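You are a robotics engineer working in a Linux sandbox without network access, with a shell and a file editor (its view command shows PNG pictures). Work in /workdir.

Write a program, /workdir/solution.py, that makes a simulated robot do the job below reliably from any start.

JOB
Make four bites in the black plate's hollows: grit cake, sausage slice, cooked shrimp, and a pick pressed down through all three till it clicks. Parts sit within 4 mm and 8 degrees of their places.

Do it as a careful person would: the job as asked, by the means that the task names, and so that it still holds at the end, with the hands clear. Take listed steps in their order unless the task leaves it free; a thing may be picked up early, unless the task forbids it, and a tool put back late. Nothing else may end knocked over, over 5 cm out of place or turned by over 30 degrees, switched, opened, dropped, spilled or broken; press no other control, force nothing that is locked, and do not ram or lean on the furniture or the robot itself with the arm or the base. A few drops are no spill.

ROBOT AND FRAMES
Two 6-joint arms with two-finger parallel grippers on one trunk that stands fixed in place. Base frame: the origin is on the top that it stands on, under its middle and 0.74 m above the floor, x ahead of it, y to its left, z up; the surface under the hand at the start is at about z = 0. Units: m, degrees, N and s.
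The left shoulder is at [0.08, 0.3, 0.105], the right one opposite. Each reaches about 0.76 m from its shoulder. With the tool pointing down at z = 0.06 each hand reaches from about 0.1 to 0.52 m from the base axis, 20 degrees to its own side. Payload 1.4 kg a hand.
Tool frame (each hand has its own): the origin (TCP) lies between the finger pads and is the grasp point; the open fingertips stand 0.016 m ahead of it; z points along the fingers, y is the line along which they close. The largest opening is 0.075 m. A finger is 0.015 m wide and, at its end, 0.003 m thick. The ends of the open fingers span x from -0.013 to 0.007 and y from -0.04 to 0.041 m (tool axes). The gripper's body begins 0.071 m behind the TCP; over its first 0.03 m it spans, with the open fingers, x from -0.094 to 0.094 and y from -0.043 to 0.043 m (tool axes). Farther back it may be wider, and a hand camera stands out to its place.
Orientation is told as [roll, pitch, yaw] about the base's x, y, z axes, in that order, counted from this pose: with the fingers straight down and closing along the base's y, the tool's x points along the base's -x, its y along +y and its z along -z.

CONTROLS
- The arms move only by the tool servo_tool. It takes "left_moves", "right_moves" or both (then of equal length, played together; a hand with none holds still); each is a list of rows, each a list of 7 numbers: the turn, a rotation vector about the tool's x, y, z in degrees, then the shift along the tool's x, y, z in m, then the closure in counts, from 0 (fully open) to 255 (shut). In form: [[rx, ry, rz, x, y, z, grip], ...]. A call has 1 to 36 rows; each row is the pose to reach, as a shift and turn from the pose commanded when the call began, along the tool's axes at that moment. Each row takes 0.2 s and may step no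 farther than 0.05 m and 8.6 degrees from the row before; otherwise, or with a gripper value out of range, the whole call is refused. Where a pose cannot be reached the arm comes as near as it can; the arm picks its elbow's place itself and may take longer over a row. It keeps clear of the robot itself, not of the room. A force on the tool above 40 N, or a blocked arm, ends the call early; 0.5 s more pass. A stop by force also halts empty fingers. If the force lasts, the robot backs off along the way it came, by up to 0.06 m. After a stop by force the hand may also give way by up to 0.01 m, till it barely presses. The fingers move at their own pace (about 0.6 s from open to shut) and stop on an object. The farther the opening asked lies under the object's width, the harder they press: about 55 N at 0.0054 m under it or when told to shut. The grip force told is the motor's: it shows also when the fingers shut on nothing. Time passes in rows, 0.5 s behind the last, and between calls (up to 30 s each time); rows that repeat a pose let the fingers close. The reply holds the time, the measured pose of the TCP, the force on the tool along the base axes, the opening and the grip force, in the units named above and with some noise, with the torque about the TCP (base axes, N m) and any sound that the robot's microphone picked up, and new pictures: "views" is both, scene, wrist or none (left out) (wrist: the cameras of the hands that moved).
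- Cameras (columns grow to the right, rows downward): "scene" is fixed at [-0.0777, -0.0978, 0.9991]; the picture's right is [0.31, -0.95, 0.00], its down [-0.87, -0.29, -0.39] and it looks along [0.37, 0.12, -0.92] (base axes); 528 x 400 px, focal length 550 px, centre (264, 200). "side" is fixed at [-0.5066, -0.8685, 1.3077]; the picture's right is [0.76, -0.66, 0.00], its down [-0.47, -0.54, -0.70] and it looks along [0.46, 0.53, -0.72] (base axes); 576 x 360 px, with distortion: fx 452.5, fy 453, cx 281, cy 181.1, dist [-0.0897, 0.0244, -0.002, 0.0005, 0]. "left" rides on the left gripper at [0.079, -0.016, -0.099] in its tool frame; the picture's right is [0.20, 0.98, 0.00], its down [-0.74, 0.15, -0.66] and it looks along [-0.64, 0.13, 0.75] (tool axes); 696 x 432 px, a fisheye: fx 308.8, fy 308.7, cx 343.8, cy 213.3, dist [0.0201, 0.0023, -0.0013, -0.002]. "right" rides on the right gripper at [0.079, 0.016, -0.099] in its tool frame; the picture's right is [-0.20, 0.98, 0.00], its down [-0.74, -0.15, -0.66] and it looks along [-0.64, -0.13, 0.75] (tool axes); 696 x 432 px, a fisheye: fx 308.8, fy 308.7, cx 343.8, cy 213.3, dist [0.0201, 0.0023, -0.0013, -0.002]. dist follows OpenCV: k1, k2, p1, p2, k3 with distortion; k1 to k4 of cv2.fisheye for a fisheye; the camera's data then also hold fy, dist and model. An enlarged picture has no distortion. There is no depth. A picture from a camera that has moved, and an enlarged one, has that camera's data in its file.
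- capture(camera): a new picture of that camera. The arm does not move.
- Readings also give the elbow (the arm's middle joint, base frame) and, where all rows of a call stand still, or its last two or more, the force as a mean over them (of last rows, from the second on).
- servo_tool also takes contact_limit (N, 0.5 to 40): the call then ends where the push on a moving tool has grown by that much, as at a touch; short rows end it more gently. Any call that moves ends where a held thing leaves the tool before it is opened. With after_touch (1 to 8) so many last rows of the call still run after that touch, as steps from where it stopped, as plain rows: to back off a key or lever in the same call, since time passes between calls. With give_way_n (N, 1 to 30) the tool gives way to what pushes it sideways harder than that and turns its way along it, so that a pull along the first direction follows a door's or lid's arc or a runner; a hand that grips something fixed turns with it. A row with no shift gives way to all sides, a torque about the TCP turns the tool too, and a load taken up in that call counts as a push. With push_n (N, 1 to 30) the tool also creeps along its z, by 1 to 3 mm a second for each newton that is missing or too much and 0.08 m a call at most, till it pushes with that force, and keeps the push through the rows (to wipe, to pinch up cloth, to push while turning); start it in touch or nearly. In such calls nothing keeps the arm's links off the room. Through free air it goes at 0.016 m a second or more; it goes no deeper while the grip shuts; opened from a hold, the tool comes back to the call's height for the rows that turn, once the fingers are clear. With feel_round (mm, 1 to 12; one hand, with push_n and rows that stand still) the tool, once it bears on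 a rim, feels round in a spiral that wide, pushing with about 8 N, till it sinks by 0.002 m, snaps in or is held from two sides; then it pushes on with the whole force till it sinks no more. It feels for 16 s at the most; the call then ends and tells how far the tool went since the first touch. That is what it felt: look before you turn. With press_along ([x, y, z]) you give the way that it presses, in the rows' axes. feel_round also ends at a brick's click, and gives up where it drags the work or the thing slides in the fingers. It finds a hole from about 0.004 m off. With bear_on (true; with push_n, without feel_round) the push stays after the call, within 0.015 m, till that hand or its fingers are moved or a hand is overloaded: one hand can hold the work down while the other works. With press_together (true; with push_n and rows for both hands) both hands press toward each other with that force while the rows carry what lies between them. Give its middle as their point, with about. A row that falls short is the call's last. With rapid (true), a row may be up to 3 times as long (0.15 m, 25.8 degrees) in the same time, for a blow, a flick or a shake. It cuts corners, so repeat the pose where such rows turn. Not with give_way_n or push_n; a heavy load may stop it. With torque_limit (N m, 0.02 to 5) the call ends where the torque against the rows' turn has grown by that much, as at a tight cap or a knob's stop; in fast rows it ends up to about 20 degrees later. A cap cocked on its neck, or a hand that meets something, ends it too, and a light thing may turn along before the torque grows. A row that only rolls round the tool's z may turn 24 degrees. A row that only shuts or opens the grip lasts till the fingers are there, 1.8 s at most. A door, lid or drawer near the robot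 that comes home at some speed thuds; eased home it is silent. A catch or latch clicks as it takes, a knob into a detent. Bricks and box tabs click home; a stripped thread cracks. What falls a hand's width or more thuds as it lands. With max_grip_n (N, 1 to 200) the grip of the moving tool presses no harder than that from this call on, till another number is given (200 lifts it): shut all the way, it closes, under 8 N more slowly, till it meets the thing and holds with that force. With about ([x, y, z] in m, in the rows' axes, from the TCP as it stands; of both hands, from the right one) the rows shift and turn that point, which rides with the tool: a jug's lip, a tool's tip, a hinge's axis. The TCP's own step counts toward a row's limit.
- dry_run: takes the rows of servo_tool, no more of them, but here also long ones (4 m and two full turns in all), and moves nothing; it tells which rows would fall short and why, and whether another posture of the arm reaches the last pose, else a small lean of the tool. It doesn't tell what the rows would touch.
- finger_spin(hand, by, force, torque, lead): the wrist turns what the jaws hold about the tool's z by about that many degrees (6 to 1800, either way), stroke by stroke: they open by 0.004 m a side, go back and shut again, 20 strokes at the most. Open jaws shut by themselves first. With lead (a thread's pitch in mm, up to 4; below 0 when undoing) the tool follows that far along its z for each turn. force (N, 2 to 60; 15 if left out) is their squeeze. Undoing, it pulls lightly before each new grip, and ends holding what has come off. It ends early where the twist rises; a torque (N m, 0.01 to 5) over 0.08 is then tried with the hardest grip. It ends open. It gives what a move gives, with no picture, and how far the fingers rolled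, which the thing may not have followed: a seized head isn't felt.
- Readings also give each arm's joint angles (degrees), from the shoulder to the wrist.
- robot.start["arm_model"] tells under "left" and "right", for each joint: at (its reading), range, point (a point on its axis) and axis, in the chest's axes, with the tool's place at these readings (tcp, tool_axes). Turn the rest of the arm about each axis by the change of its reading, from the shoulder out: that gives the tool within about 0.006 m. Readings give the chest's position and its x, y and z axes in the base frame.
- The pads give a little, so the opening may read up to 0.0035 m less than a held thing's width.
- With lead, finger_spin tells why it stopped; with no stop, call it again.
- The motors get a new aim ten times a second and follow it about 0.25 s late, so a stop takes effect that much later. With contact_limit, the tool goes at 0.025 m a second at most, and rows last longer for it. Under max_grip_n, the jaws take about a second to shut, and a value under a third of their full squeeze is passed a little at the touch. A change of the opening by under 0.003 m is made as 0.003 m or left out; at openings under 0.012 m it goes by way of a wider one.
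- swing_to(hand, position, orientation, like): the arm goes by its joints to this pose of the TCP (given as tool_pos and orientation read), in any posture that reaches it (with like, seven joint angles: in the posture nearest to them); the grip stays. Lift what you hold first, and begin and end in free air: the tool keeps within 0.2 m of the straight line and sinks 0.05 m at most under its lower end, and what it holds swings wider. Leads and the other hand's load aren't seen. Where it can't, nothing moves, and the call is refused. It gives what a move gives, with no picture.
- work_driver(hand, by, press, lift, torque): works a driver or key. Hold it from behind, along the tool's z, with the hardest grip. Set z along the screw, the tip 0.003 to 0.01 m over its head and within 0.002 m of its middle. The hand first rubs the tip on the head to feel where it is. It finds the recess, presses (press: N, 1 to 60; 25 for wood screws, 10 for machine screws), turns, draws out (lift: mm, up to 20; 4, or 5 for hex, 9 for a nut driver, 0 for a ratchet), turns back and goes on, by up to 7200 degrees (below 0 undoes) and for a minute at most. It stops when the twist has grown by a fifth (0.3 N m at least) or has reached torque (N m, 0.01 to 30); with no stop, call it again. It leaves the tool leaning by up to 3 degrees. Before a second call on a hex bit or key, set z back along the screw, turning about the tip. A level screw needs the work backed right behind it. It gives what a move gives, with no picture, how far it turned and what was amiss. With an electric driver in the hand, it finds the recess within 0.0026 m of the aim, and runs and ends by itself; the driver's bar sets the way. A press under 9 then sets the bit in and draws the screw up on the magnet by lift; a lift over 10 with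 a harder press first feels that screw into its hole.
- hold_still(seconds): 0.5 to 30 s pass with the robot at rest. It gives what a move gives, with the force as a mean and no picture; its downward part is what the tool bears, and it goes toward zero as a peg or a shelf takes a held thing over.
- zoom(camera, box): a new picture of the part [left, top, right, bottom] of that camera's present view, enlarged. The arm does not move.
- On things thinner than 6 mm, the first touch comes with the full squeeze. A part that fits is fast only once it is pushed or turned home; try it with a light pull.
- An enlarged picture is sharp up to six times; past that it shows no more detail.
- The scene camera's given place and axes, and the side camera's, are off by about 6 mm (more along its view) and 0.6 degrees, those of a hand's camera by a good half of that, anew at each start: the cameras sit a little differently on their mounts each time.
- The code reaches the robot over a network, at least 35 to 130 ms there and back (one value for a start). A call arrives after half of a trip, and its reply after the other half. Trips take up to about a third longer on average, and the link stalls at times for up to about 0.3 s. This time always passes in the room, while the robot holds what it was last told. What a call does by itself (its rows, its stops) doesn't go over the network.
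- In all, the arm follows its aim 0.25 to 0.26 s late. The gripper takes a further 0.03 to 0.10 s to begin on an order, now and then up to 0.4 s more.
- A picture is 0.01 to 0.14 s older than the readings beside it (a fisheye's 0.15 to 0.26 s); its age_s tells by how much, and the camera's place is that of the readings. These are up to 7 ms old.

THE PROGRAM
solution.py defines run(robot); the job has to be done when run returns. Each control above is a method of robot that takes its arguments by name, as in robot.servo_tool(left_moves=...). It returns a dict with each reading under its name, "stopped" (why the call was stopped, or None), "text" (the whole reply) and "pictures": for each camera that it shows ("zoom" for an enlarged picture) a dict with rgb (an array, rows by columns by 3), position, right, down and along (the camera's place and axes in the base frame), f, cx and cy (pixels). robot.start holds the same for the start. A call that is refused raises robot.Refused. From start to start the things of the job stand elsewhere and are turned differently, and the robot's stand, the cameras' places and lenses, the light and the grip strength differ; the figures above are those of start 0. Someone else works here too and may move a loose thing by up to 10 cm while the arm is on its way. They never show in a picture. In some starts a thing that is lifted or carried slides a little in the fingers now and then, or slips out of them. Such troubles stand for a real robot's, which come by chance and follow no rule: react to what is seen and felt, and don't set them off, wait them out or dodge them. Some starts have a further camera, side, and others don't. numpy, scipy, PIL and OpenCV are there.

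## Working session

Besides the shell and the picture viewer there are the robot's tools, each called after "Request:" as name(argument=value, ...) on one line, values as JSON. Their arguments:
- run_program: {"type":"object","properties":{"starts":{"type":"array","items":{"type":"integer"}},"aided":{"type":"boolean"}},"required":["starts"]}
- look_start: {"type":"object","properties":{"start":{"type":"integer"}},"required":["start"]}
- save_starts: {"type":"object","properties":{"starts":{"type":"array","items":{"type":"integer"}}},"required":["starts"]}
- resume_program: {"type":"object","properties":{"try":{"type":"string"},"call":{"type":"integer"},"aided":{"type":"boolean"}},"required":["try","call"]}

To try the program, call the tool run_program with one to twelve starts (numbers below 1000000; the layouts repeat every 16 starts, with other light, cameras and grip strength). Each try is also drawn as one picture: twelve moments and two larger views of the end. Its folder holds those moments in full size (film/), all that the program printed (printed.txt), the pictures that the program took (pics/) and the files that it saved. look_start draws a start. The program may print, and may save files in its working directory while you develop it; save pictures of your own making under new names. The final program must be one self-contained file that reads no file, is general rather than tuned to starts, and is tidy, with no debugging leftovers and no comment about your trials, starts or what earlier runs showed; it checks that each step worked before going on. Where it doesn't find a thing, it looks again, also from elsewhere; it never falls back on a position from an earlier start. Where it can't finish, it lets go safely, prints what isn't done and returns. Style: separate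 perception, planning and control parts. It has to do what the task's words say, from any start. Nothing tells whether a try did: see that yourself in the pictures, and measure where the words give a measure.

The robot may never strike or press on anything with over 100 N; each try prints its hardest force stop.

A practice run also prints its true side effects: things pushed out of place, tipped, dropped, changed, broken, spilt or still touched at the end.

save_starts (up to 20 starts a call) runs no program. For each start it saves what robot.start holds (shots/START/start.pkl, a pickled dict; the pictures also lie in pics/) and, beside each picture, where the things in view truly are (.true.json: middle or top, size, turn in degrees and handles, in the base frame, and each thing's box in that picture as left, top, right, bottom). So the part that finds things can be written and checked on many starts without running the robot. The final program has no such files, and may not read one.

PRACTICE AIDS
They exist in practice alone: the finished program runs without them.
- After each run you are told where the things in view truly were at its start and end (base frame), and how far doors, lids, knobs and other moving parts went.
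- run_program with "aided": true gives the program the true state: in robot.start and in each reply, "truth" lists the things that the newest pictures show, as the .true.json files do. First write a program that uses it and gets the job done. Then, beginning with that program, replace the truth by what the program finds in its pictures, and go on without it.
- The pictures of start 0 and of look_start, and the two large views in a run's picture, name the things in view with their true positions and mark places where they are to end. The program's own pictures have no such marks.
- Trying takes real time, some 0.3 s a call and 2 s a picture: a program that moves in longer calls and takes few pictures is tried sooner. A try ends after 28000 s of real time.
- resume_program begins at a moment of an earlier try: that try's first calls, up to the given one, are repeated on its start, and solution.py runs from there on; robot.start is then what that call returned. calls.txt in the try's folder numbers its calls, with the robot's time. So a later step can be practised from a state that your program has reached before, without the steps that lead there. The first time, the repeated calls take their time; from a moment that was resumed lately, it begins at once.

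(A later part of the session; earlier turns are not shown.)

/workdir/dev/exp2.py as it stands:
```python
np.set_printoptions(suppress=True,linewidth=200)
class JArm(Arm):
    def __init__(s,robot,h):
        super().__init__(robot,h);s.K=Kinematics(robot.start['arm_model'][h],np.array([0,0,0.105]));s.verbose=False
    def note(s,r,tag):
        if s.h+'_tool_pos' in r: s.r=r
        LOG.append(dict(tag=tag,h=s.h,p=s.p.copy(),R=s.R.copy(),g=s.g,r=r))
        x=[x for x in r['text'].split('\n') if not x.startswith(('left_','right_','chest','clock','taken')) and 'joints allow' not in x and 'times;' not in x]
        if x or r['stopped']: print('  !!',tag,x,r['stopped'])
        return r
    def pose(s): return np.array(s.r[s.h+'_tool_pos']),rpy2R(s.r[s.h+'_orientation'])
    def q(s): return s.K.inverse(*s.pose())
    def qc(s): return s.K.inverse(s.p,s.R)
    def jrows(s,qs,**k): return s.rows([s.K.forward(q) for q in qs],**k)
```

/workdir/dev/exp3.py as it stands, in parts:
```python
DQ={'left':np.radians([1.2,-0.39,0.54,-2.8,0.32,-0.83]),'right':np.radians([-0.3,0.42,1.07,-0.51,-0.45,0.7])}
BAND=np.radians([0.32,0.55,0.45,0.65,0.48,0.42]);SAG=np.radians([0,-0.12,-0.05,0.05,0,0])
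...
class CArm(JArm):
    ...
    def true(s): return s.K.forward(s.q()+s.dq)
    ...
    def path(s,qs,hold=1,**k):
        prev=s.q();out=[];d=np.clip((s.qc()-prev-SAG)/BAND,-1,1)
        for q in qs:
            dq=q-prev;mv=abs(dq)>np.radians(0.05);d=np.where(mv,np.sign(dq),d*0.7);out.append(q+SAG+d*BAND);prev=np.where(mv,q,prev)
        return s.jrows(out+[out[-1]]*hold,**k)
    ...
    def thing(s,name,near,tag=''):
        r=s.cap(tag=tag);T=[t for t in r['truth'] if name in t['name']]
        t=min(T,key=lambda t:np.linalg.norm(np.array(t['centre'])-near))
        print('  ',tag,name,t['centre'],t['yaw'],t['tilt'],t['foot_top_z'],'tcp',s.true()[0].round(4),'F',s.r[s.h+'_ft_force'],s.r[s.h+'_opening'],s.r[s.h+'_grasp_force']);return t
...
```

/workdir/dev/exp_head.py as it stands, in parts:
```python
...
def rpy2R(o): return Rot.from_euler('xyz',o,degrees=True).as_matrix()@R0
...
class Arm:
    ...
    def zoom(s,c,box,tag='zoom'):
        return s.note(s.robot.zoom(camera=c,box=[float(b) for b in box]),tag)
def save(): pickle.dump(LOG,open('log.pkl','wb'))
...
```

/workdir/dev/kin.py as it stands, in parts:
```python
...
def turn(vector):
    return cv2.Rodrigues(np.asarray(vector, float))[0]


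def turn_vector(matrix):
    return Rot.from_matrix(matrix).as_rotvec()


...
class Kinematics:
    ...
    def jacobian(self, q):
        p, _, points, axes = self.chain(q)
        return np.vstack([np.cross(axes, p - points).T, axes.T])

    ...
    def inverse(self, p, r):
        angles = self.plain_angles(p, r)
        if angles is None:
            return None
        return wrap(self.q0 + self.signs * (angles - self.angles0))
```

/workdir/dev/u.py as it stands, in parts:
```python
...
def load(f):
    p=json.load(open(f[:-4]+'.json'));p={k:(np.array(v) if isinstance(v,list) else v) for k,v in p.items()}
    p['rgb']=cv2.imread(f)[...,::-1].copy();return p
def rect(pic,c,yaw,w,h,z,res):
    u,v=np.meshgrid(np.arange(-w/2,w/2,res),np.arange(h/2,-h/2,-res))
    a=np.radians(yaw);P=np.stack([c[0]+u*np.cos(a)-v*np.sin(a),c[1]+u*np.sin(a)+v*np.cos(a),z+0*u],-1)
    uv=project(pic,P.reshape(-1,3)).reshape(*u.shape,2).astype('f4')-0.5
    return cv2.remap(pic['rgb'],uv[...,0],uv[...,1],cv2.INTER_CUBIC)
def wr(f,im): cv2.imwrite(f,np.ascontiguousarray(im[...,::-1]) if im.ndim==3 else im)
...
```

View /workdir/runs/008_start0/pics/206_zoom.png

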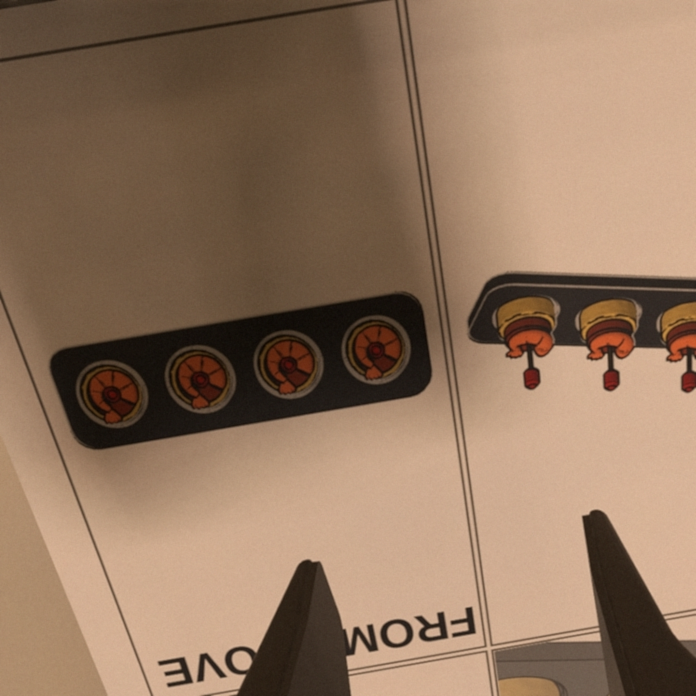

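```bash
cd /workdir && cat > tmp/t.py <<'E'
import sys; sys.path.insert(0,'/workdir/dev')
from u import *
im=cv2.imread('runs/008_start0/pics/206_zoom.png')
g=im.mean(2)
m=(g<48).astype('u1')
m[:270]=0;m[470:]=0;m[:,445:]=0
cs,_=cv2.findContours(m,cv2.RETR_EXTERNAL,cv2.CHAIN_APPROX_NONE)
c=max(cs,key=cv2.contourArea)[:,0].astype(float)
# fit 4 lines
def line(p,q,lo=0.15,hi=0.85):
    p=np.array(p,float);q=np.array(q,float);d=(q-p);L=np.linalg.norm(d);d/=L;n=np.array([-d[1],d[0]])
    t=(c-p)@d/L;s=(c-p)@n;k=(t>lo)&(t<hi)&(abs(s)<8)
    v=cv2.fitLine(c[k].astype('f4'),cv2.DIST_HUBER,0,.01,.01).ravel();return np.cross([v[2],v[3],1],[v[2]+v[0],v[3]+v[1],1])
A,B,C,D=(45,353),(420,290),(436,392),(75,452)
ls=[line(A,B),line(B,C,.3,.7),line(C,D),line(D,A,.3,.7)]
X=[np.cross(ls[i-1],ls[i]) for i in range(4)];X=np.array([x[:2]/x[2] for x in X]);print(X)
s=4
dst=np.array([[324,92],[0,92],[0,0],[324,0]],float)*s+20
H=cv2.getPerspectiveTransform(X.astype('f4'),dst.astype('f4'))
o=cv2.warpPerspective(im,H,(324*s+40,92*s+40),flags=cv2.INTER_CUBIC)
o=np.clip(o*1.9,0,255).astype('u1')
big=cv2.resize(o[60:350,60:640],None,fx=2.3,fy=2.3,interpolation=cv2.INTER_CUBIC)
G=np.zeros((o.shape[0]+big.shape[0],o.shape[1],3),'u1');G[:o.shape[0]]=o;G[o.shape[0]:,:big.shape[1]]=big
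cv2.imwrite('tmp/a.png',G)
E
python tmp/t.py; ls runs/003_start4/pics | head -40; ls runs/006_start0/pics
```

```text
[[ 43.94919109 352.07717192]
 [419.30562606 289.02895268]
 [433.24592002 391.29137119]
 [ 80.33394526 451.43564774]]
000_left.json
000_left.png
000_right.json
000_right.png
000_scene.json
000_scene.png
000_side.json
000_side.png
001_zoom.json
001_zoom.png
002_zoom.json
002_zoom.png
003_zoom.json
003_zoom.png
004_zoom.json
004_zoom.png
005_zoom.json
005_zoom.png
006_zoom.json
006_zoom.png
007_zoom.json
007_zoom.png
008_zoom.json
008_zoom.png
009_zoom.json
009_zoom.png
010_zoom.json
010_zoom.png
011_zoom.json
011_zoom.png
012_zoom.json
012_zoom.png
000_left.json
000_left.png
000_right.json
000_right.png
000_scene.json
000_scene.png
000_side.json
000_side.png
161_right.json
161_right.png
162_zoom.json
162_zoom.png
165_zoom.json
165_zoom.png
168_right.json
168_right.png
169_zoom.json
169_zoom.png
170_scene.json
170_scene.png
171_side.json
171_side.png
```

View /workdir/tmp/a.png

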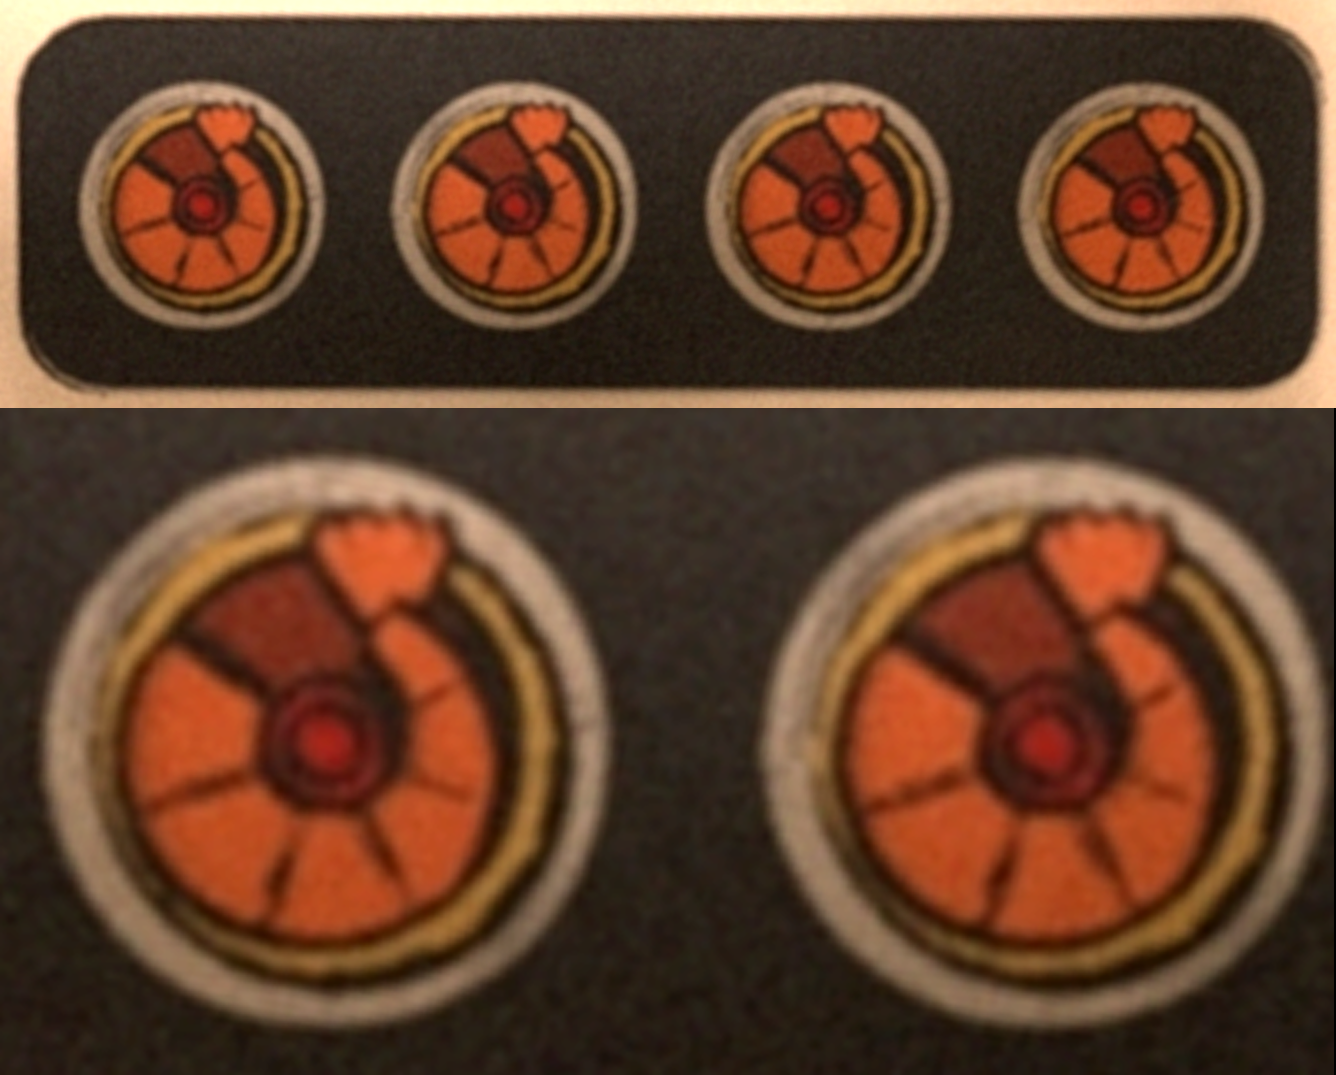

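```bash
cd /workdir && cat > tmp/t.py <<'E'
import sys; sys.path.insert(0,'/workdir/dev')
from u import *
import glob
for s in range(16):
    T={}
    for f in glob.glob(f'shots/{s}/pics/*.true.json'):
        d=json.load(open(f))
        for t in (d if isinstance(d,list) else d.get('things',d)):
            T[(t['name'],tuple(t['centre']))]=t
    print(s,[ (t['centre'][:2],t['yaw']) for t in T.values() if 'plate' in t['name']],[t['yaw'] for t in T.values() if 'shrimp' in t['name']], sorted(set(t['name'] for t in T.values())) if s==0 else '')
L=pickle.load(open('runs/007_start0/log.pkl','rb'))
for i,l in enumerate(L):
    if l['r'].get('pictures'): print(i,l['tag'],l['h'],list(l['r']['pictures']),end='; ')
E
python tmp/t.py; cat shots/0/pics/000_scene.true.json | head -c 900
```

```text
0 [([0.274, 0.011], -92.0)] [-83.0, 7.0, 122.0, -163.0] ['bamboo pick', 'cooked shrimp', 'grit cake', 'long stoneware plate', 'sausage slice']
1 [([0.271, -0.075], -92.0)] [-75.0, 15.0, 130.0, -155.0] 
2 [([0.306, 0.217], 85.0)] [-74.0, 16.0, 131.0, -154.0] 
3 [([0.197, 0.023], -87.0)] [-72.0, 18.0, 133.0, -152.0] 
4 [([0.293, -0.161], -91.0)] [-85.0, 5.0, 120.0, -165.0] 
5 [([0.312, 0.075], -94.0)] [-80.0, 10.0, 125.0, -160.0] 
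6 [([0.323, 0.121], -87.0)] [-76.0, 14.0, 129.0, -156.0] 
7 [([0.322, 0.063], -89.0)] [-81.0, 9.0, 124.0, -161.0] 
8 [([0.27, 0.046], -91.0)] [-76.0, 14.0, 129.0, -156.0] 
9 [([0.315, 0.142], -93.0)] [-76.0, 14.0, 129.0, -156.0] 
10 [([0.312, 0.102], -91.0)] [-72.0, 18.0, 133.0, -152.0] 
11 [([0.297, -0.121], -91.0)] [-89.0, 1.0, 116.0, -169.0] 
12 [([0.201, 0.051], 122.0)] [-82.0, 8.0, 123.0, -162.0] 
13 [([0.291, -0.115], -86.0)] [-76.0, 14.0, 129.0, -156.0] 
14 [([0.333, 0.044], -89.0)] [-81.0, 9.0, 124.0, -161.0] 
15 [([0.205, 0.079], -84.0)] [-85.0, 5.0, 120.0, -165.0] 
4 look left ['left']; 6 down left ['left']; 8 shut left ['left']; 10 lifted left ['left']; 12 over left ['left']; 17 hover left ['left']; 20 hover left ['left']; 23 hover left ['left']; 24 zoom left ['zoom']; 26 set left ['left']; 28 open left ['left']; 30 after left ['left']; 35 look left ['left']; 40 down left ['left']; 42 shut left ['left']; 44 lifted left ['left']; 46 over left ['left']; 48 hover left ['left']; 51 hover left ['left']; 56 hover left ['left']; 57 zoom left ['zoom']; 59 set left ['left']; 61 open left ['left']; 63 after left ['left']; 69 look left ['left']; 72 down left ['left']; 74 shut left ['left']; 76 lifted left ['left']; 78 over left ['left']; 81 hover left ['left']; 83 hover left ['left']; 85 hover left ['left']; 86 zoom left ['zoom']; 88 set left ['left']; 90 open left ['left']; 92 after left ['left']; 94 cap left ['scene']; 95 zoom left ['zoom']; 101 look right ['right']; 102 zoom right ['zoom']; {"time_s": 0.0, "things": [{"name": "long stoneware plate", "centre": [0.274, 0.011, 0.006], "size": [0.324, 0.092, 0.012], "yaw": -92.0, "tilt": 0, "foot_top_z": [0.0, 0.012], "box": [188, 178, 355, 270]}, {"name": "grit cake", "centre": [0.212, 0.391, 0.01], "size": [0.052, 0.052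, 0.02], "yaw": 170.0, "tilt": 0, "foot_top_z": [0.0, 0.02], "box": [83, 181, 93, 204]}, {"name": "sausage slice", "centre": [0.097, 0.176, 0.005], "size": [0.042, 0.04, 0.01], "yaw": -150.0, "tilt": 0, "foot_top_z": [0.0, 0.01], "box": [146, 270, 169, 293]}, {"name": "cooked shrimp", "centre": [0.407, 0.193, 0.011], "size": [0.043, 0.047, 0.015], "yaw": -83.0, "tilt": 0, "foot_top_z": [0.004, 0.019], "box": [197, 128, 217, 151]}, {"name": "grit cake", "centre": [0.114, 0.072, 0.01], "size": [0.052, 0.052, 0.02], "yaw": 99.0, "tilt": 0, "foot_top_z": [0.0, 0.02], "box": [198, 275, 227, 305]}, {"name": "sausage 
```

```bash
cd /workdir && cat > tmp/t.py <<'E'
import sys; sys.path.insert(0,'/workdir/dev')
from u import *
L=pickle.load(open('runs/007_start0/log.pkl','rb'))
ims=[]
for i in(69,92):
    r=L[i]['r'];pic=r['pictures']['left']
    for t in r['truth']:
        if 'shrimp' in t['name']:
            print(i,t)
            im=rect(pic,t['centre'],t['yaw'],0.1,0.1,t['centre'][2]+0.003,0.0003);ims.append(im)
r=L[95]['r'];pic=r['pictures']['zoom'];print([t for t in r['truth'] if 'shrimp' in t['name']])
t=[t for t in r['truth'] if 'shrimp' in t['name']][0];ims.append(rect(pic,t['centre'],t['yaw'],0.1,0.1,t['centre'][2]+0.003,0.0003))
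import glob
T=json.load(open('shots/4/pics/000_scene.true.json'))['things']
for k in range(1,13):
    pic=load(f'runs/003_start4/pics/{k:03d}_zoom.png');print(k,round(pic['f']),end='; ')
pic=load('runs/003_start4/pics/002_zoom.png')
for t in T:
    if 'shrimp' in t['name']: ims.append(rect(pic,t['centre'],t['yaw'],0.1,0.1,t['centre'][2]+0.003,0.0003))
ims+=[ims[0]*0]*(-len(ims)%4)
wr('tmp/a.png',np.vstack([np.hstack(ims[i:i+4]) for i in range(0,len(ims),4)]))
E
python tmp/t.py
```

```text
69 {'name': 'cooked shrimp', 'centre': [0.407, 0.193, 0.011], 'size': [0.043, 0.047, 0.015], 'yaw': -83.0, 'tilt': 0, 'foot_top_z': [0.004, 0.019]}
69 {'name': 'cooked shrimp', 'centre': [0.404, 0.115, 0.011], 'size': [0.043, 0.047, 0.015], 'yaw': 7.0, 'tilt': 0, 'foot_top_z': [0.004, 0.019]}
69 {'name': 'cooked shrimp', 'centre': [0.399, 0.039, 0.011], 'size': [0.043, 0.047, 0.015], 'yaw': 122.0, 'tilt': 0, 'foot_top_z': [0.004, 0.019]}
69 {'name': 'cooked shrimp', 'centre': [0.393, -0.04, 0.011], 'size': [0.043, 0.047, 0.015], 'yaw': -163.0, 'tilt': 0, 'foot_top_z': [0.004, 0.019]}
92 {'name': 'cooked shrimp', 'centre': [0.407, 0.193, 0.011], 'size': [0.043, 0.047, 0.015], 'yaw': -83.0, 'tilt': 0, 'foot_top_z': [0.004, 0.019]}
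92 {'name': 'cooked shrimp', 'centre': [0.28, 0.129, 0.044], 'size': [0.043, 0.047, 0.015], 'yaw': 27.0, 'tilt': 0, 'foot_top_z': [0.037, 0.052]}
92 {'name': 'cooked shrimp', 'centre': [0.399, 0.039, 0.011], 'size': [0.043, 0.047, 0.015], 'yaw': 122.0, 'tilt': 0, 'foot_top_z': [0.004, 0.019]}
92 {'name': 'cooked shrimp', 'centre': [0.393, -0.04, 0.011], 'size': [0.043, 0.047, 0.015], 'yaw': -163.0, 'tilt': 0, 'foot_top_z': [0.004, 0.019]}
[{'name': 'cooked shrimp', 'centre': [0.407, 0.193, 0.011], 'size': [0.043, 0.047, 0.015], 'yaw': -83.0, 'tilt': 0, 'foot_top_z': [0.004, 0.019]}, {'name': 'cooked shrimp', 'centre': [0.28, 0.129, 0.044], 'size': [0.043, 0.047, 0.015], 'yaw': 27.0, 'tilt': 0, 'foot_top_z': [0.037, 0.052]}, {'name': 'cooked shrimp', 'centre': [0.399, 0.039, 0.011], 'size': [0.043, 0.047, 0.015], 'yaw': 122.0, 'tilt': 0, 'foot_top_z': [0.004, 0.019]}, {'name': 'cooked shrimp', 'centre': [0.393, -0.04, 0.011], 'size': [0.043, 0.047, 0.015], 'yaw': -163.0, 'tilt': 0, 'foot_top_z': [0.004, 0.019]}]
1 1112; 2 2686; 3 2388; 4 2388; 5 2686; 6 3306; 7 3306; 8 1668; 9 1668; 10 2262; 11 3907; 12 3907; 
```

View /workdir/tmp/a.png

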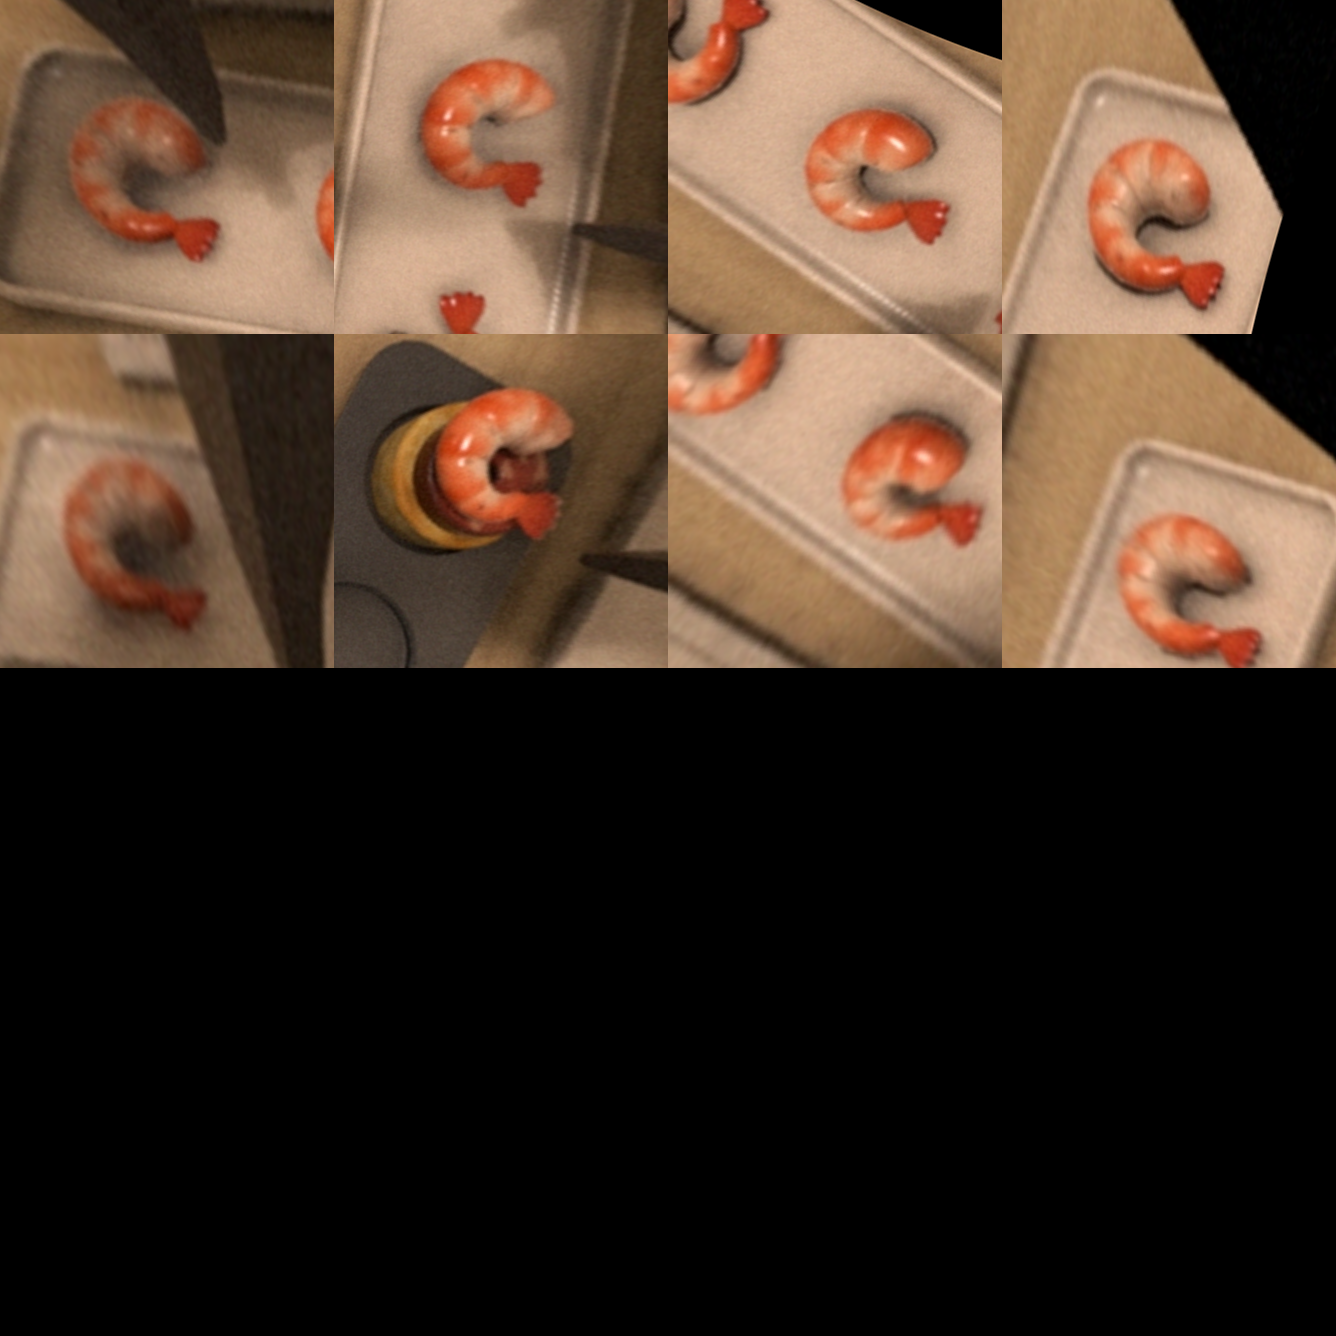

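```bash
cd /workdir && cat > tmp/t.py <<'E'
import sys; sys.path.insert(0,'/workdir/dev')
from u import *
exec(open('dev/kin.py').read())
np.set_printoptions(suppress=True,linewidth=200,precision=2)
st=pickle.load(open('shots/0/start.pkl','rb'))
X=[];Y=[]
for run in('008','007','005'):
  L=pickle.load(open(f'runs/{run}_start0/log.pkl','rb'))
  for l in L:
    r=l['r'];h=l['h']
    if h+'_tool_pos' not in r: continue
    K=Kinematics(st['arm_model'][h],np.array([0,0,.105]))
    q=K.inverse(np.array(r[h+'_tool_pos']),rpy2R(r[h+'_orientation']));qc=K.inverse(l['p'],l['R'])
    W=np.r_[r.get(h+'_mean force',r[h+'_ft_force']),r[h+'_wrist_torque']]
    tau=K.jacobian(q).T@W
    X.append(qc-q);Y.append(tau)
    if run=='008' and l['tag']=='rows' and len(X)>18: print(np.degrees(qc-q),tau)
X=np.array(X);Y=np.array(Y);ok=(abs(X)<0.15).all(1);X=X[ok];Y=Y[ok]
for j in range(6):
    a=np.polyfit(X[:,j],Y[:,j],1);print(j,a,np.std(Y[:,j]-np.polyval(a,X[:,j])),np.std(Y[:,j]))
E
python tmp/t.py
```

```text
[-0.13 -0.95  0.2  -0.6  -0.53 -0.29] [ 0.03 -1.61 -3.27 -2.96  0.04  0.  ]
[-0.16 -0.78  0.01 -0.48 -0.38  0.13] [ 0.02 -1.3  -2.72 -2.46  0.05  0.02]
[-0.26 -0.61  0.05 -0.49  0.39 -0.4 ] [ 0.13 -1.35 -2.53 -2.17 -0.09  0.03]
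[ 0.11 -0.73  0.61 -0.82 -0.43 -0.14] [-0.02 -1.19 -2.06 -1.69  0.03  0.01]
[-0.25 -0.79  0.61 -0.87  0.39  0.45] [ 0.14 -0.92 -1.88 -1.64 -0.08  0.01]
[ 0.13 -0.9   0.81 -0.96 -0.42  0.17] [ 0.06 -1.05 -2.07 -1.76  0.05 -0.03]
[-0.25 -0.95  0.54 -0.74  0.33 -0.3 ] [ 0.38 -0.85 -1.84 -1.58 -0.17  0.08]
[ 0.09 -1.06  1.01 -1.1  -0.47  0.17] [-0.14 -0.41 -1.11 -1.01  0.08 -0.03]
[-0.25 -0.9   1.3  -1.34 -0.25 -0.48] [ 0.3  -1.99 -3.27 -2.5  -0.02  0.05]
[ 0.05 -0.14  0.57 -0.89  0.38 -0.43] [-0.32 -1.06 -1.12 -0.58  0.09  0.02]
[-0.24  1.05  0.85 -0.85 -0.37 -0.26] [ 0.4  -2.29 -1.58 -0.34 -0.05  0.03]
[ 0.08  0.91  1.71 -1.37  0.38 -0.16] [ 0.05 -2.97 -2.85 -1.32 -0.08  0.01]
[-0.24  1.05  1.68 -0.38 -0.37 -0.08] [ 0.21 -2.77 -2.13 -0.64 -0.03  0.03]
[ 0.08  1.13  2.11 -0.6   0.38 -0.03] [-0.11 -3.56 -3.14 -1.28  0.01 -0.04]
[-0.2   1.45  1.79  0.01 -0.3  -0.04] [ 0.39 -3.74 -3.42 -1.48 -0.08  0.03]
[ 0.13  1.71  1.83  0.31  0.45 -0.05] [-0.01 -3.1  -2.3  -0.58 -0.02 -0.02]
[-0.2   1.58  2.58  1.18  0.39 -0.05] [ 0.22 -4.52 -4.59 -2.35 -0.1  -0.01]
[ 0.15  1.89  2.42  0.44  0.45 -0.05] [-0.12 -4.78 -3.9  -1.4  -0.01  0.02]
[ 0.11  1.15  0.13  0.88  0.45 -0.09] [-0.15 -1.33 -0.74 -0.05  0.02 -0.03]
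[-0.25  0.93 -1.27  0.99 -0.32 -0.39] [-0.16  0.87  1.97  2.    0.06  0.01]
[ 0.03 -0.62  0.24 -0.29  0.68  0.61] [ 0.23 -0.26 -1.32 -0.92 -0.13 -0.04]
[-0.27  0.35  0.34 -0.64  0.7   0.36] [ 0.68 -0.8  -0.88 -0.31 -0.26 -0.03]
0 [-32.96   0.01] 0.18230207686342043 0.23203174111836147
1 [-20.28  -0.2 ] 1.0363540352108513 1.0653063018318876
2 [-88.06  -0.03] 1.0928281867708702 1.5242826773915918
3 [ 9.66 -0.09] 1.1057329221312775 1.1106876718372967
4 [ 2.17 -0.01] 0.11470598697075163 0.11563057644975802
5 [-7.49 -0.  ] 0.054218060532454496 0.07121408835929212
```

```bash
cd /workdir && cat dev/exp_head.py dev/kin.py dev/exp2.py dev/exp3.py > solution.py; cat >> solution.py <<'E'
def run(robot):
  try:
    if 'arm_model' not in robot.start: robot.start['arm_model']=pickle.load(open('/workdir/shots/0/start.pkl','rb'))['arm_model']
    A=JArm(robot,'right');A.__class__=CArm;A.dq=DQ['right'];A.g=255
    L=pickle.load(open('/workdir/runs/008_start0/log.pkl','rb'))
    l=[l for l in L if l['r'].get('clock')==robot.start['clock']][0];A.p=l['p'];A.R=l['R']
    H=np.array([0.2797,0.128,0]);A.thing('pick',H+[0,0,.05],'in')
    for F in(8,12,16,20,25,30):
        r=robot.servo_tool(right_moves=[[0,0,0,0,0,0,255]]*10,push_n=F,press_along=[float(x) for x in A.R.T@[0,0,-1]])
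        A.note(r,'push');print(F,r['clock'],r['right_mean force'] if 'right_mean force' in r else '');A.thing('pick',H+[0,0,.05],'in')
        if 'click' in r['text']: print(r['text']);print(r.keys());break
    A.zoom('right',[200,20,500,320])
  finally: save()
E
sed -n 148,150p runs/008_start0/calls.txt
```

```text
148 139.5 s servo_tool
149 139.6 s capture
150 140.8 s servo_tool
```

Request:
resume_program(try="runs/008_start0", call=148, aided=true)

```text
start 0: the program ran to its end; ended at 156 s after 14 calls; force stops 0; side effects: bite plate is still touched; bite pick0 is still touched; bite shrimp1 is still touched; picture: runs/009_start0/film.png
truly, at the start (base frame, m): long stoneware plate middle [0.274, 0.011, 0.006], turned -92.0 degrees; grit cake middle [0.212, 0.391, 0.01], turned 170.0 degrees; sausage slice middle [0.097, 0.176, 0.005], turned -150.0 degrees; cooked shrimp middle [0.407, 0.193, 0.011], turned -83.0 degrees; grit cake middle [0.114, 0.072, 0.01], turned 99.0 degrees; sausage slice middle [0.378, 0.432, 0.005], turned -38.0 degrees; cooked shrimp middle [0.404, 0.115, 0.011], turned 7.0 degrees; grit cake middle [0.249, 0.272, 0.01], turned -54.0 degrees; sausage slice middle [0.161, -0.103, 0.005], turned -109.0 degrees; cooked shrimp middle [0.399, 0.039, 0.011], turned 122.0 degrees; grit cake middle [-0.003, 0.154, 0.01], turned -169.0 degrees; sausage slice middle [0.157, -0.295, 0.005], turned -13.0 degrees; cooked shrimp middle [0.393, -0.04, 0.011], turned -163.0 degrees; bamboo pick middle [0.245, -0.213, 0.044], turned -123.0 degrees; bamboo pick middle [0.283, -0.238, 0.044], turned -123.0 degrees; bamboo pick middle [0.322, -0.263, 0.044], turned -123.0 degrees
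truly, at the end (base frame, m): long stoneware plate middle [0.274, 0.01, 0.006], turned -92.0 degrees; grit cake middle [0.212, 0.391, 0.01], turned 170.0 degrees; sausage slice middle [0.097, 0.176, 0.005], turned -150.0 degrees; cooked shrimp middle [0.407, 0.193, 0.011], turned -83.0 degrees; grit cake middle [0.114, 0.072, 0.01], turned 99.0 degrees; sausage slice middle [0.278, 0.127, 0.029], turned 3.0 degrees; cooked shrimp middle [0.282, 0.146, 0.026], turned -24.0 degrees; grit cake middle [0.255, 0.089, 0.038], turned -26.0 degrees; sausage slice middle [0.161, -0.103, 0.005], turned -109.0 degrees; cooked shrimp middle [0.399, 0.039, 0.011], turned 122.0 degrees; grit cake middle [-0.003, 0.154, 0.01], turned -169.0 degrees; sausage slice middle [0.157, -0.295, 0.005], turned -13.0 degrees; cooked shrimp middle [0.393, -0.04, 0.011], turned -163.0 degrees; bamboo pick middle [0.286, 0.143, 0.027], turned -22.0 degrees; bamboo pick middle [0.283, -0.239, 0.044], turned -123.0 degrees; bamboo pick middle [0.322, -0.264, 0.044], turned -123.0 degrees
   in pick [0.28, 0.129, 0.051] -83.0 1 [0.012, 0.091] tcp [0.2785 0.1334 0.089 ] F [2.6, 3.7, 0.8] 0.0125 27.2
8 142.2 [5.17, 9.0, 7.73]
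   in pick [0.281, 0.132, 0.05] -77.0 6 [0.011, 0.09] tcp [0.2811 0.139  0.0866] F [2.9, 5.0, 7.2] 0.0125 27.0
12 144.8 [3.74, 6.64, 10.9]
   in pick [0.283, 0.135, 0.049] -72.0 15 [0.009, 0.089] tcp [0.2841 0.1459 0.0829] F [2.5, 3.9, 10.1] 0.0125 26.5
16 147.5 [2.09, 2.97, 12.21]
   in pick [0.29, 0.15, 0.052] -66.0 37 [0.014, 0.089] tcp [0.2956 0.1695 0.0776] F [1.9, 1.2, 10.6] 0.0125 27.0
20 150.1 [1.63, 3.05, 11.42]
   in pick [0.279, 0.13, 0.03] -17.0 101 [0.013, 0.048] tcp [0.2898 0.1594 0.0243] F [0.8, 2.6, 12.6] 0.0125 27.1
25 152.8 [-0.74, -1.71, 20.62]
   in pick [0.279, 0.13, 0.029] -18.0 100 [0.013, 0.046] tcp [0.2899 0.1594 0.0227] F [-2.6, -3.4, 23.0] 0.0125 27.6
30 155.4 [-3.32, -6.44, 26.18]
   in pick [0.286, 0.143, 0.027] -22.0 96 [0.013, 0.041] tcp [0.296  0.1721 0.0197] F [-3.9, -5.1, 25.9] 0.0125 27.1
```

```bash
cd /workdir && cat > tmp/t.py <<'E'
import sys; sys.path.insert(0,'/workdir/dev')
from u import *
exec(open('dev/kin.py').read())
np.set_printoptions(suppress=True,linewidth=200,precision=3)
st=pickle.load(open('shots/0/start.pkl','rb'))
K=Kinematics(st['arm_model']['right'],np.array([0,0,.105]))
L=pickle.load(open(f'runs/008_start0/log.pkl','rb'))
for l in [l for l in L if l['tag']=='rows'][-14:-2]:
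    r=l['r'];h='right'
    q=K.inverse(np.array(r[h+'_tool_pos']),rpy2R(r[h+'_orientation']));qc=K.inverse(l['p'],l['R'])
    print(np.degrees(qc-q),r.get('right_mean force'),r['right_wrist_torque'])
print(np.degrees(q));print(K.jacobian(q))
print(pickle.load(open('runs/009_start0/log.pkl','rb'))[1]['r']['text'])
E
python tmp/t.py
```

```text
[-0.245 -0.903  1.296 -1.344 -0.253 -0.484] [4.0, 9.44, 4.4] [-0.17, 0.0, -0.05]
[ 0.055 -0.135  0.573 -0.888  0.377 -0.428] [1.56, 1.82, 2.43] [-0.07, 0.07, -0.04]
[-0.237  1.054  0.848 -0.852 -0.367 -0.256] [-0.47, 1.03, 5.03] [-0.1, -0.04, -0.03]
[ 0.082  0.91   1.71  -1.371  0.384 -0.161] [2.19, 4.5, 6.66] [-0.15, 0.16, 0.02]
[-0.242  1.052  1.679 -0.381 -0.374 -0.077] [0.43, 1.93, 6.1] [-0.14, 0.04, -0.03]
[ 0.081  1.133  2.114 -0.597  0.378 -0.034] [2.27, 3.84, 7.85] [-0.17, 0.14, 0.04]
[-0.203  1.449  1.793  0.008 -0.303 -0.043] [1.6, 4.91, 8.16] [-0.2, 0.06, -0.01]
[ 0.131  1.713  1.827  0.31   0.452 -0.053] [0.83, 1.47, 6.94] [-0.19, 0.14, 0.03]
[-0.204  1.585  2.583  1.183  0.39  -0.055] [3.37, 7.4, 9.55] [-0.12, 0.11, 0.04]
[ 0.146  1.89   2.424  0.436  0.454 -0.046] [1.97, 3.39, 10.19] [-0.12, 0.15, 0.0]
[ 0.106  1.145  0.127  0.877  0.451 -0.088] [0.02, -0.76, 2.72] [0.07, 0.0, 0.03]
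[-0.246  0.927 -1.269  0.992 -0.318 -0.388] None [0.05, -0.03, -0.02]
[63.175 42.168 42.368 74.468 90.826  0.073]
[[-0.428  0.017 -0.071 -0.108  0.148 -0.039]
 [ 0.219  0.035 -0.14  -0.214 -0.076  0.02 ]
 [ 0.    -0.46  -0.283 -0.045  0.002 -0.001]
 [ 0.    -0.892 -0.892 -0.892 -0.421  0.175]
 [ 0.     0.451  0.451  0.451 -0.833  0.313]
 [ 1.     0.    -0.    -0.    -0.358 -0.933]]
clock: 142.2
left_tool_pos: [0.2582, 0.3505, 0.1204]
left_orientation: [-0.7, -7.1, 12.3]
left_ft_force: [0.6, -0.6, -0.5]
left_mean force: [1.74, 0.0, 0.2]
left_wrist_torque: [0.09, -0.06, 0.01]
left_opening: 0.0578
left_grasp_force: 0.0
left_joint angles: [-14.6, -11.7, 0.0, 115.3, 69.4, 89.0, -2.3]
left_elbow: [0.0279, 0.2919, 0.3642]
right_tool_pos: [0.2813, 0.1412, 0.0953]
right_orientation: [-0.6, -23.6, 63.0]
right_ft_force: [2.9, 5.0, 7.2]
right_mean force: [5.17, 9.0, 7.73]
right_wrist_torque: [-0.2, 0.08, 0.0]
right_opening: 0.0125
right_grasp_force: 27.0
right_joint angles: [63.6, 39.1, 0.0, 59.5, 57.9, 90.8, 0.5]
right_elbow: [0.1429, -0.133, 0.31]
right joints allow a turn about the tool's z of: [120.0, -120.0]
chest position: [0.0001, -0.0001, 0.1051]
chest axes: [[1.0, 0.0, 0.0001], [0.0, 1.0, 0.0], [-0.0001, 0.0, 1.0]]
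```

```bash
cd /workdir && cat dev/exp_head.py dev/kin.py dev/exp2.py dev/exp3.py > solution.py; cat >> solution.py <<'E'
def run(robot):
  try:
    if 'arm_model' not in robot.start: robot.start['arm_model']=pickle.load(open('/workdir/shots/0/start.pkl','rb'))['arm_model']
    A=JArm(robot,'right');A.__class__=CArm;A.dq=DQ['right'];A.g=255
    L=pickle.load(open('/workdir/runs/008_start0/log.pkl','rb'))
    l=[l for l in L if l['r'].get('clock')==robot.start['clock']][0];A.p=l['p'];A.R=l['R']
    H=np.array([0.2797,0.128,0]);A.thing('pick',H+[0,0,.05],'in')
    p0,R0_=A.pose();p0=p0+[0.0012,-0.001,0];KS=np.array([80,150,70,40,20,10.])
    corr=np.zeros(3);cr=np.zeros(3)
    for F in(3,6,9,12,15,18,21,24,27,30,33):
        p,R=A.pose()
        if F>3:
            corr[:2]+=0.6*(p0-p)[:2];cr+=0.4*turn_vector(R0_@R.T)
        q=A.K.inverse(np.r_[p0[:2],p[2]-0.001]+corr,turn(cr)@R0_);tau=A.K.jacobian(q)[:3].T@[0,0,-F]
        qc=q+tau/KS+np.clip(tau/0.5,-1,1)*BAND
        a=A.qc();r=A.jrows([a+(qc-a)*t for t in(.33,.66,1,1,1)])
        print(F,r['clock'],r['right_mean force'],'dq',np.degrees(A.qc()-A.q()).round(2),'err',((A.pose()[0]-p0)*1e3).round(1),np.degrees(turn_vector(A.pose()[1]@R0_.T)).round(1));A.thing('pick',H+[0,0,.05],'in')
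        if 'click' in r['text']: print(r['text']);print(r.keys());break
    A.zoom('right',[200,20,500,320])
  finally: save()
E
```

```text
(no output)
```

Request:
resume_program(try="runs/008_start0", call=148, aided=true)

```text
start 0: the program ran to its end; ended at 158 s after 24 calls; force stops 0; side effects: bite pick0 is still touched; picture: runs/010_start0/film.png
truly, at the start (base frame, m): long stoneware plate middle [0.274, 0.011, 0.006], turned -92.0 degrees; grit cake middle [0.212, 0.391, 0.01], turned 170.0 degrees; sausage slice middle [0.097, 0.176, 0.005], turned -150.0 degrees; cooked shrimp middle [0.407, 0.193, 0.011], turned -83.0 degrees; grit cake middle [0.114, 0.072, 0.01], turned 99.0 degrees; sausage slice middle [0.378, 0.432, 0.005], turned -38.0 degrees; cooked shrimp middle [0.404, 0.115, 0.011], turned 7.0 degrees; grit cake middle [0.249, 0.272, 0.01], turned -54.0 degrees; sausage slice middle [0.161, -0.103, 0.005], turned -109.0 degrees; cooked shrimp middle [0.399, 0.039, 0.011], turned 122.0 degrees; grit cake middle [-0.003, 0.154, 0.01], turned -169.0 degrees; sausage slice middle [0.157, -0.295, 0.005], turned -13.0 degrees; cooked shrimp middle [0.393, -0.04, 0.011], turned -163.0 degrees; bamboo pick middle [0.245, -0.213, 0.044], turned -123.0 degrees; bamboo pick middle [0.283, -0.238, 0.044], turned -123.0 degrees; bamboo pick middle [0.322, -0.263, 0.044], turned -123.0 degrees
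truly, at the end (base frame, m): long stoneware plate middle [0.274, 0.011, 0.006], turned -92.0 degrees; grit cake middle [0.212, 0.391, 0.01], turned 170.0 degrees; sausage slice middle [0.097, 0.176, 0.005], turned -150.0 degrees; cooked shrimp middle [0.407, 0.193, 0.011], turned -83.0 degrees; grit cake middle [0.114, 0.072, 0.01], turned 99.0 degrees; sausage slice middle [0.28, 0.128, 0.032], turned -90.0 degrees; cooked shrimp middle [0.279, 0.129, 0.044], turned 27.0 degrees; grit cake middle [0.28, 0.129, 0.017], turned -73.0 degrees; sausage slice middle [0.161, -0.103, 0.005], turned -109.0 degrees; cooked shrimp middle [0.399, 0.039, 0.011], turned 122.0 degrees; grit cake middle [-0.003, 0.154, 0.01], turned -169.0 degrees; sausage slice middle [0.157, -0.295, 0.005], turned -13.0 degrees; cooked shrimp middle [0.393, -0.04, 0.011], turned -163.0 degrees; bamboo pick middle [0.28, 0.129, 0.05], turned -78.0 degrees; bamboo pick middle [0.283, -0.239, 0.044], turned -123.0 degrees; bamboo pick middle [0.322, -0.264, 0.044], turned -123.0 degrees
.6, 3.7, 0.8] 0.0125 27.2
3 141.2 [-1.66, -3.88, 1.73] dq [-0.09  1.19  0.88  0.64 -0.15 -0.07] err [-0.3  0.3 -1.4] [ 0.  -0.1 -0. ]
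   in pick [0.28, 0.129, 0.051] -83.0 1 [0.012, 0.09] tcp [0.2794 0.1327 0.0876] F [-2.6, -5.2, 1.1] 0.0125 27.7
  !! rows ['heard: snap'] None
6 142.8 [2.32, 4.44, 8.25] dq [-0.11  1.76  1.53  0.97 -0.25 -0.18] err [-0.3 -0.2 -2.9] [-0.  -0.1 -0.1]
   in pick [0.28, 0.128, 0.05] -83.0 1 [0.011, 0.089] tcp [0.2794 0.1321 0.0861] F [1.4, 3.1, 8.5] 0.0125 27.0
9 144.5 [1.03, 2.39, 9.58] dq [-0.07  2.52  2.14  1.32 -0.21 -0.18] err [-0.2 -0.5 -3.2] [ 0.1 -0.  -0.1]
   in pick [0.28, 0.128, 0.05] -83.0 0 [0.011, 0.089] tcp [0.2794 0.1318 0.0858] F [1.5, 1.7, 9.7] 0.0125 27.8
12 146.1 [2.26, 4.92, 12.76] dq [-0.08  3.64  1.78  2.38 -0.24 -0.21] err [-0.5 -0.9 -3.7] [ 0.3 -0.1 -0.1]
   in pick [0.279, 0.128, 0.05] -83.0 0 [0.011, 0.089] tcp [0.2791 0.1314 0.0853] F [1.4, 3.3, 12.3] 0.0125 27.0
15 147.8 [-1.06, -1.45, 11.19] dq [-0.05  4.43  2.03  2.7  -0.16 -0.21] err [-0.7 -1.3 -4.5] [ 0.1  0.  -0.1]
   in pick [0.279, 0.128, 0.05] -83.0 0 [0.011, 0.089] tcp [0.2789 0.131  0.0845] F [-1.0, -3.3, 10.8] 0.0125 28.1
18 149.4 [-1.75, -3.01, 11.68] dq [-0.02  4.89  2.7   2.75 -0.15 -0.22] err [-0.5 -1.2 -6.3] [-0.1  0.2 -0.1]
   in pick [0.28, 0.128, 0.05] -79.0 0 [0.011, 0.089] tcp [0.2791 0.131  0.0827] F [-2.8, -5.0, 11.2] 0.0125 26.8
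21 151.1 [-0.94, -2.19, 15.72] dq [-0.08  5.45  3.68  2.59 -0.13 -0.2 ] err [-1.  -0.7 -6.9] [-0.1  0.2  0. ]
   in pick [0.28, 0.128, 0.05] -79.0 0 [0.011, 0.089] tcp [0.2786 0.1315 0.0821] F [-2.0, -4.7, 14.9] 0.0125 26.9
24 152.8 [-2.58, -4.61, 16.41] dq [-0.1   6.28  3.9   3.03 -0.13 -0.21] err [-1.  -0.9 -7.6] [-0.   0.1  0. ]
   in pick [0.28, 0.128, 0.05] -78.0 0 [0.011, 0.089] tcp [0.2786 0.1313 0.0814] F [-2.7, -4.4, 16.5] 0.0125 26.7
27 154.4 [-2.33, -3.62, 19.56] dq [-0.07  7.15  4.11  3.48 -0.01 -0.16] err [-0.9 -1.  -8.1] [0.1 0.2 0.1]
   in pick [0.28, 0.128, 0.05] -78.0 0 [0.011, 0.089] tcp [0.2787 0.1312 0.0809] F [-1.8, -2.8, 19.3] 0.0125 26.6
30 156.1 [-1.26, -2.03, 22.12] dq [-0.1   7.64  4.7   3.45  0.02 -0.17] err [-1.4 -1.4 -9.9] [-0.3  0.3  0.1]
   in pick [0.28, 0.129, 0.05] -78.0 0 [0.011, 0.089] tcp [0.2782 0.1308 0.0791] F [-0.8, -2.4, 22.1] 0.0125 27.5
33 157.8 [-0.13, 1.33, 26.51] dq [-0.13  8.52  5.1   3.64  0.04 -0.17] err [ -1.6  -1.6 -10.9] [-0.2  0.3  0.1]
   in pick [0.28, 0.129, 0.05] -78.0 0 [0.011, 0.089] tcp [0.2779 0.1305 0.0781] F [-0.1, 2.5, 26.2] 0.0125 27.1
```

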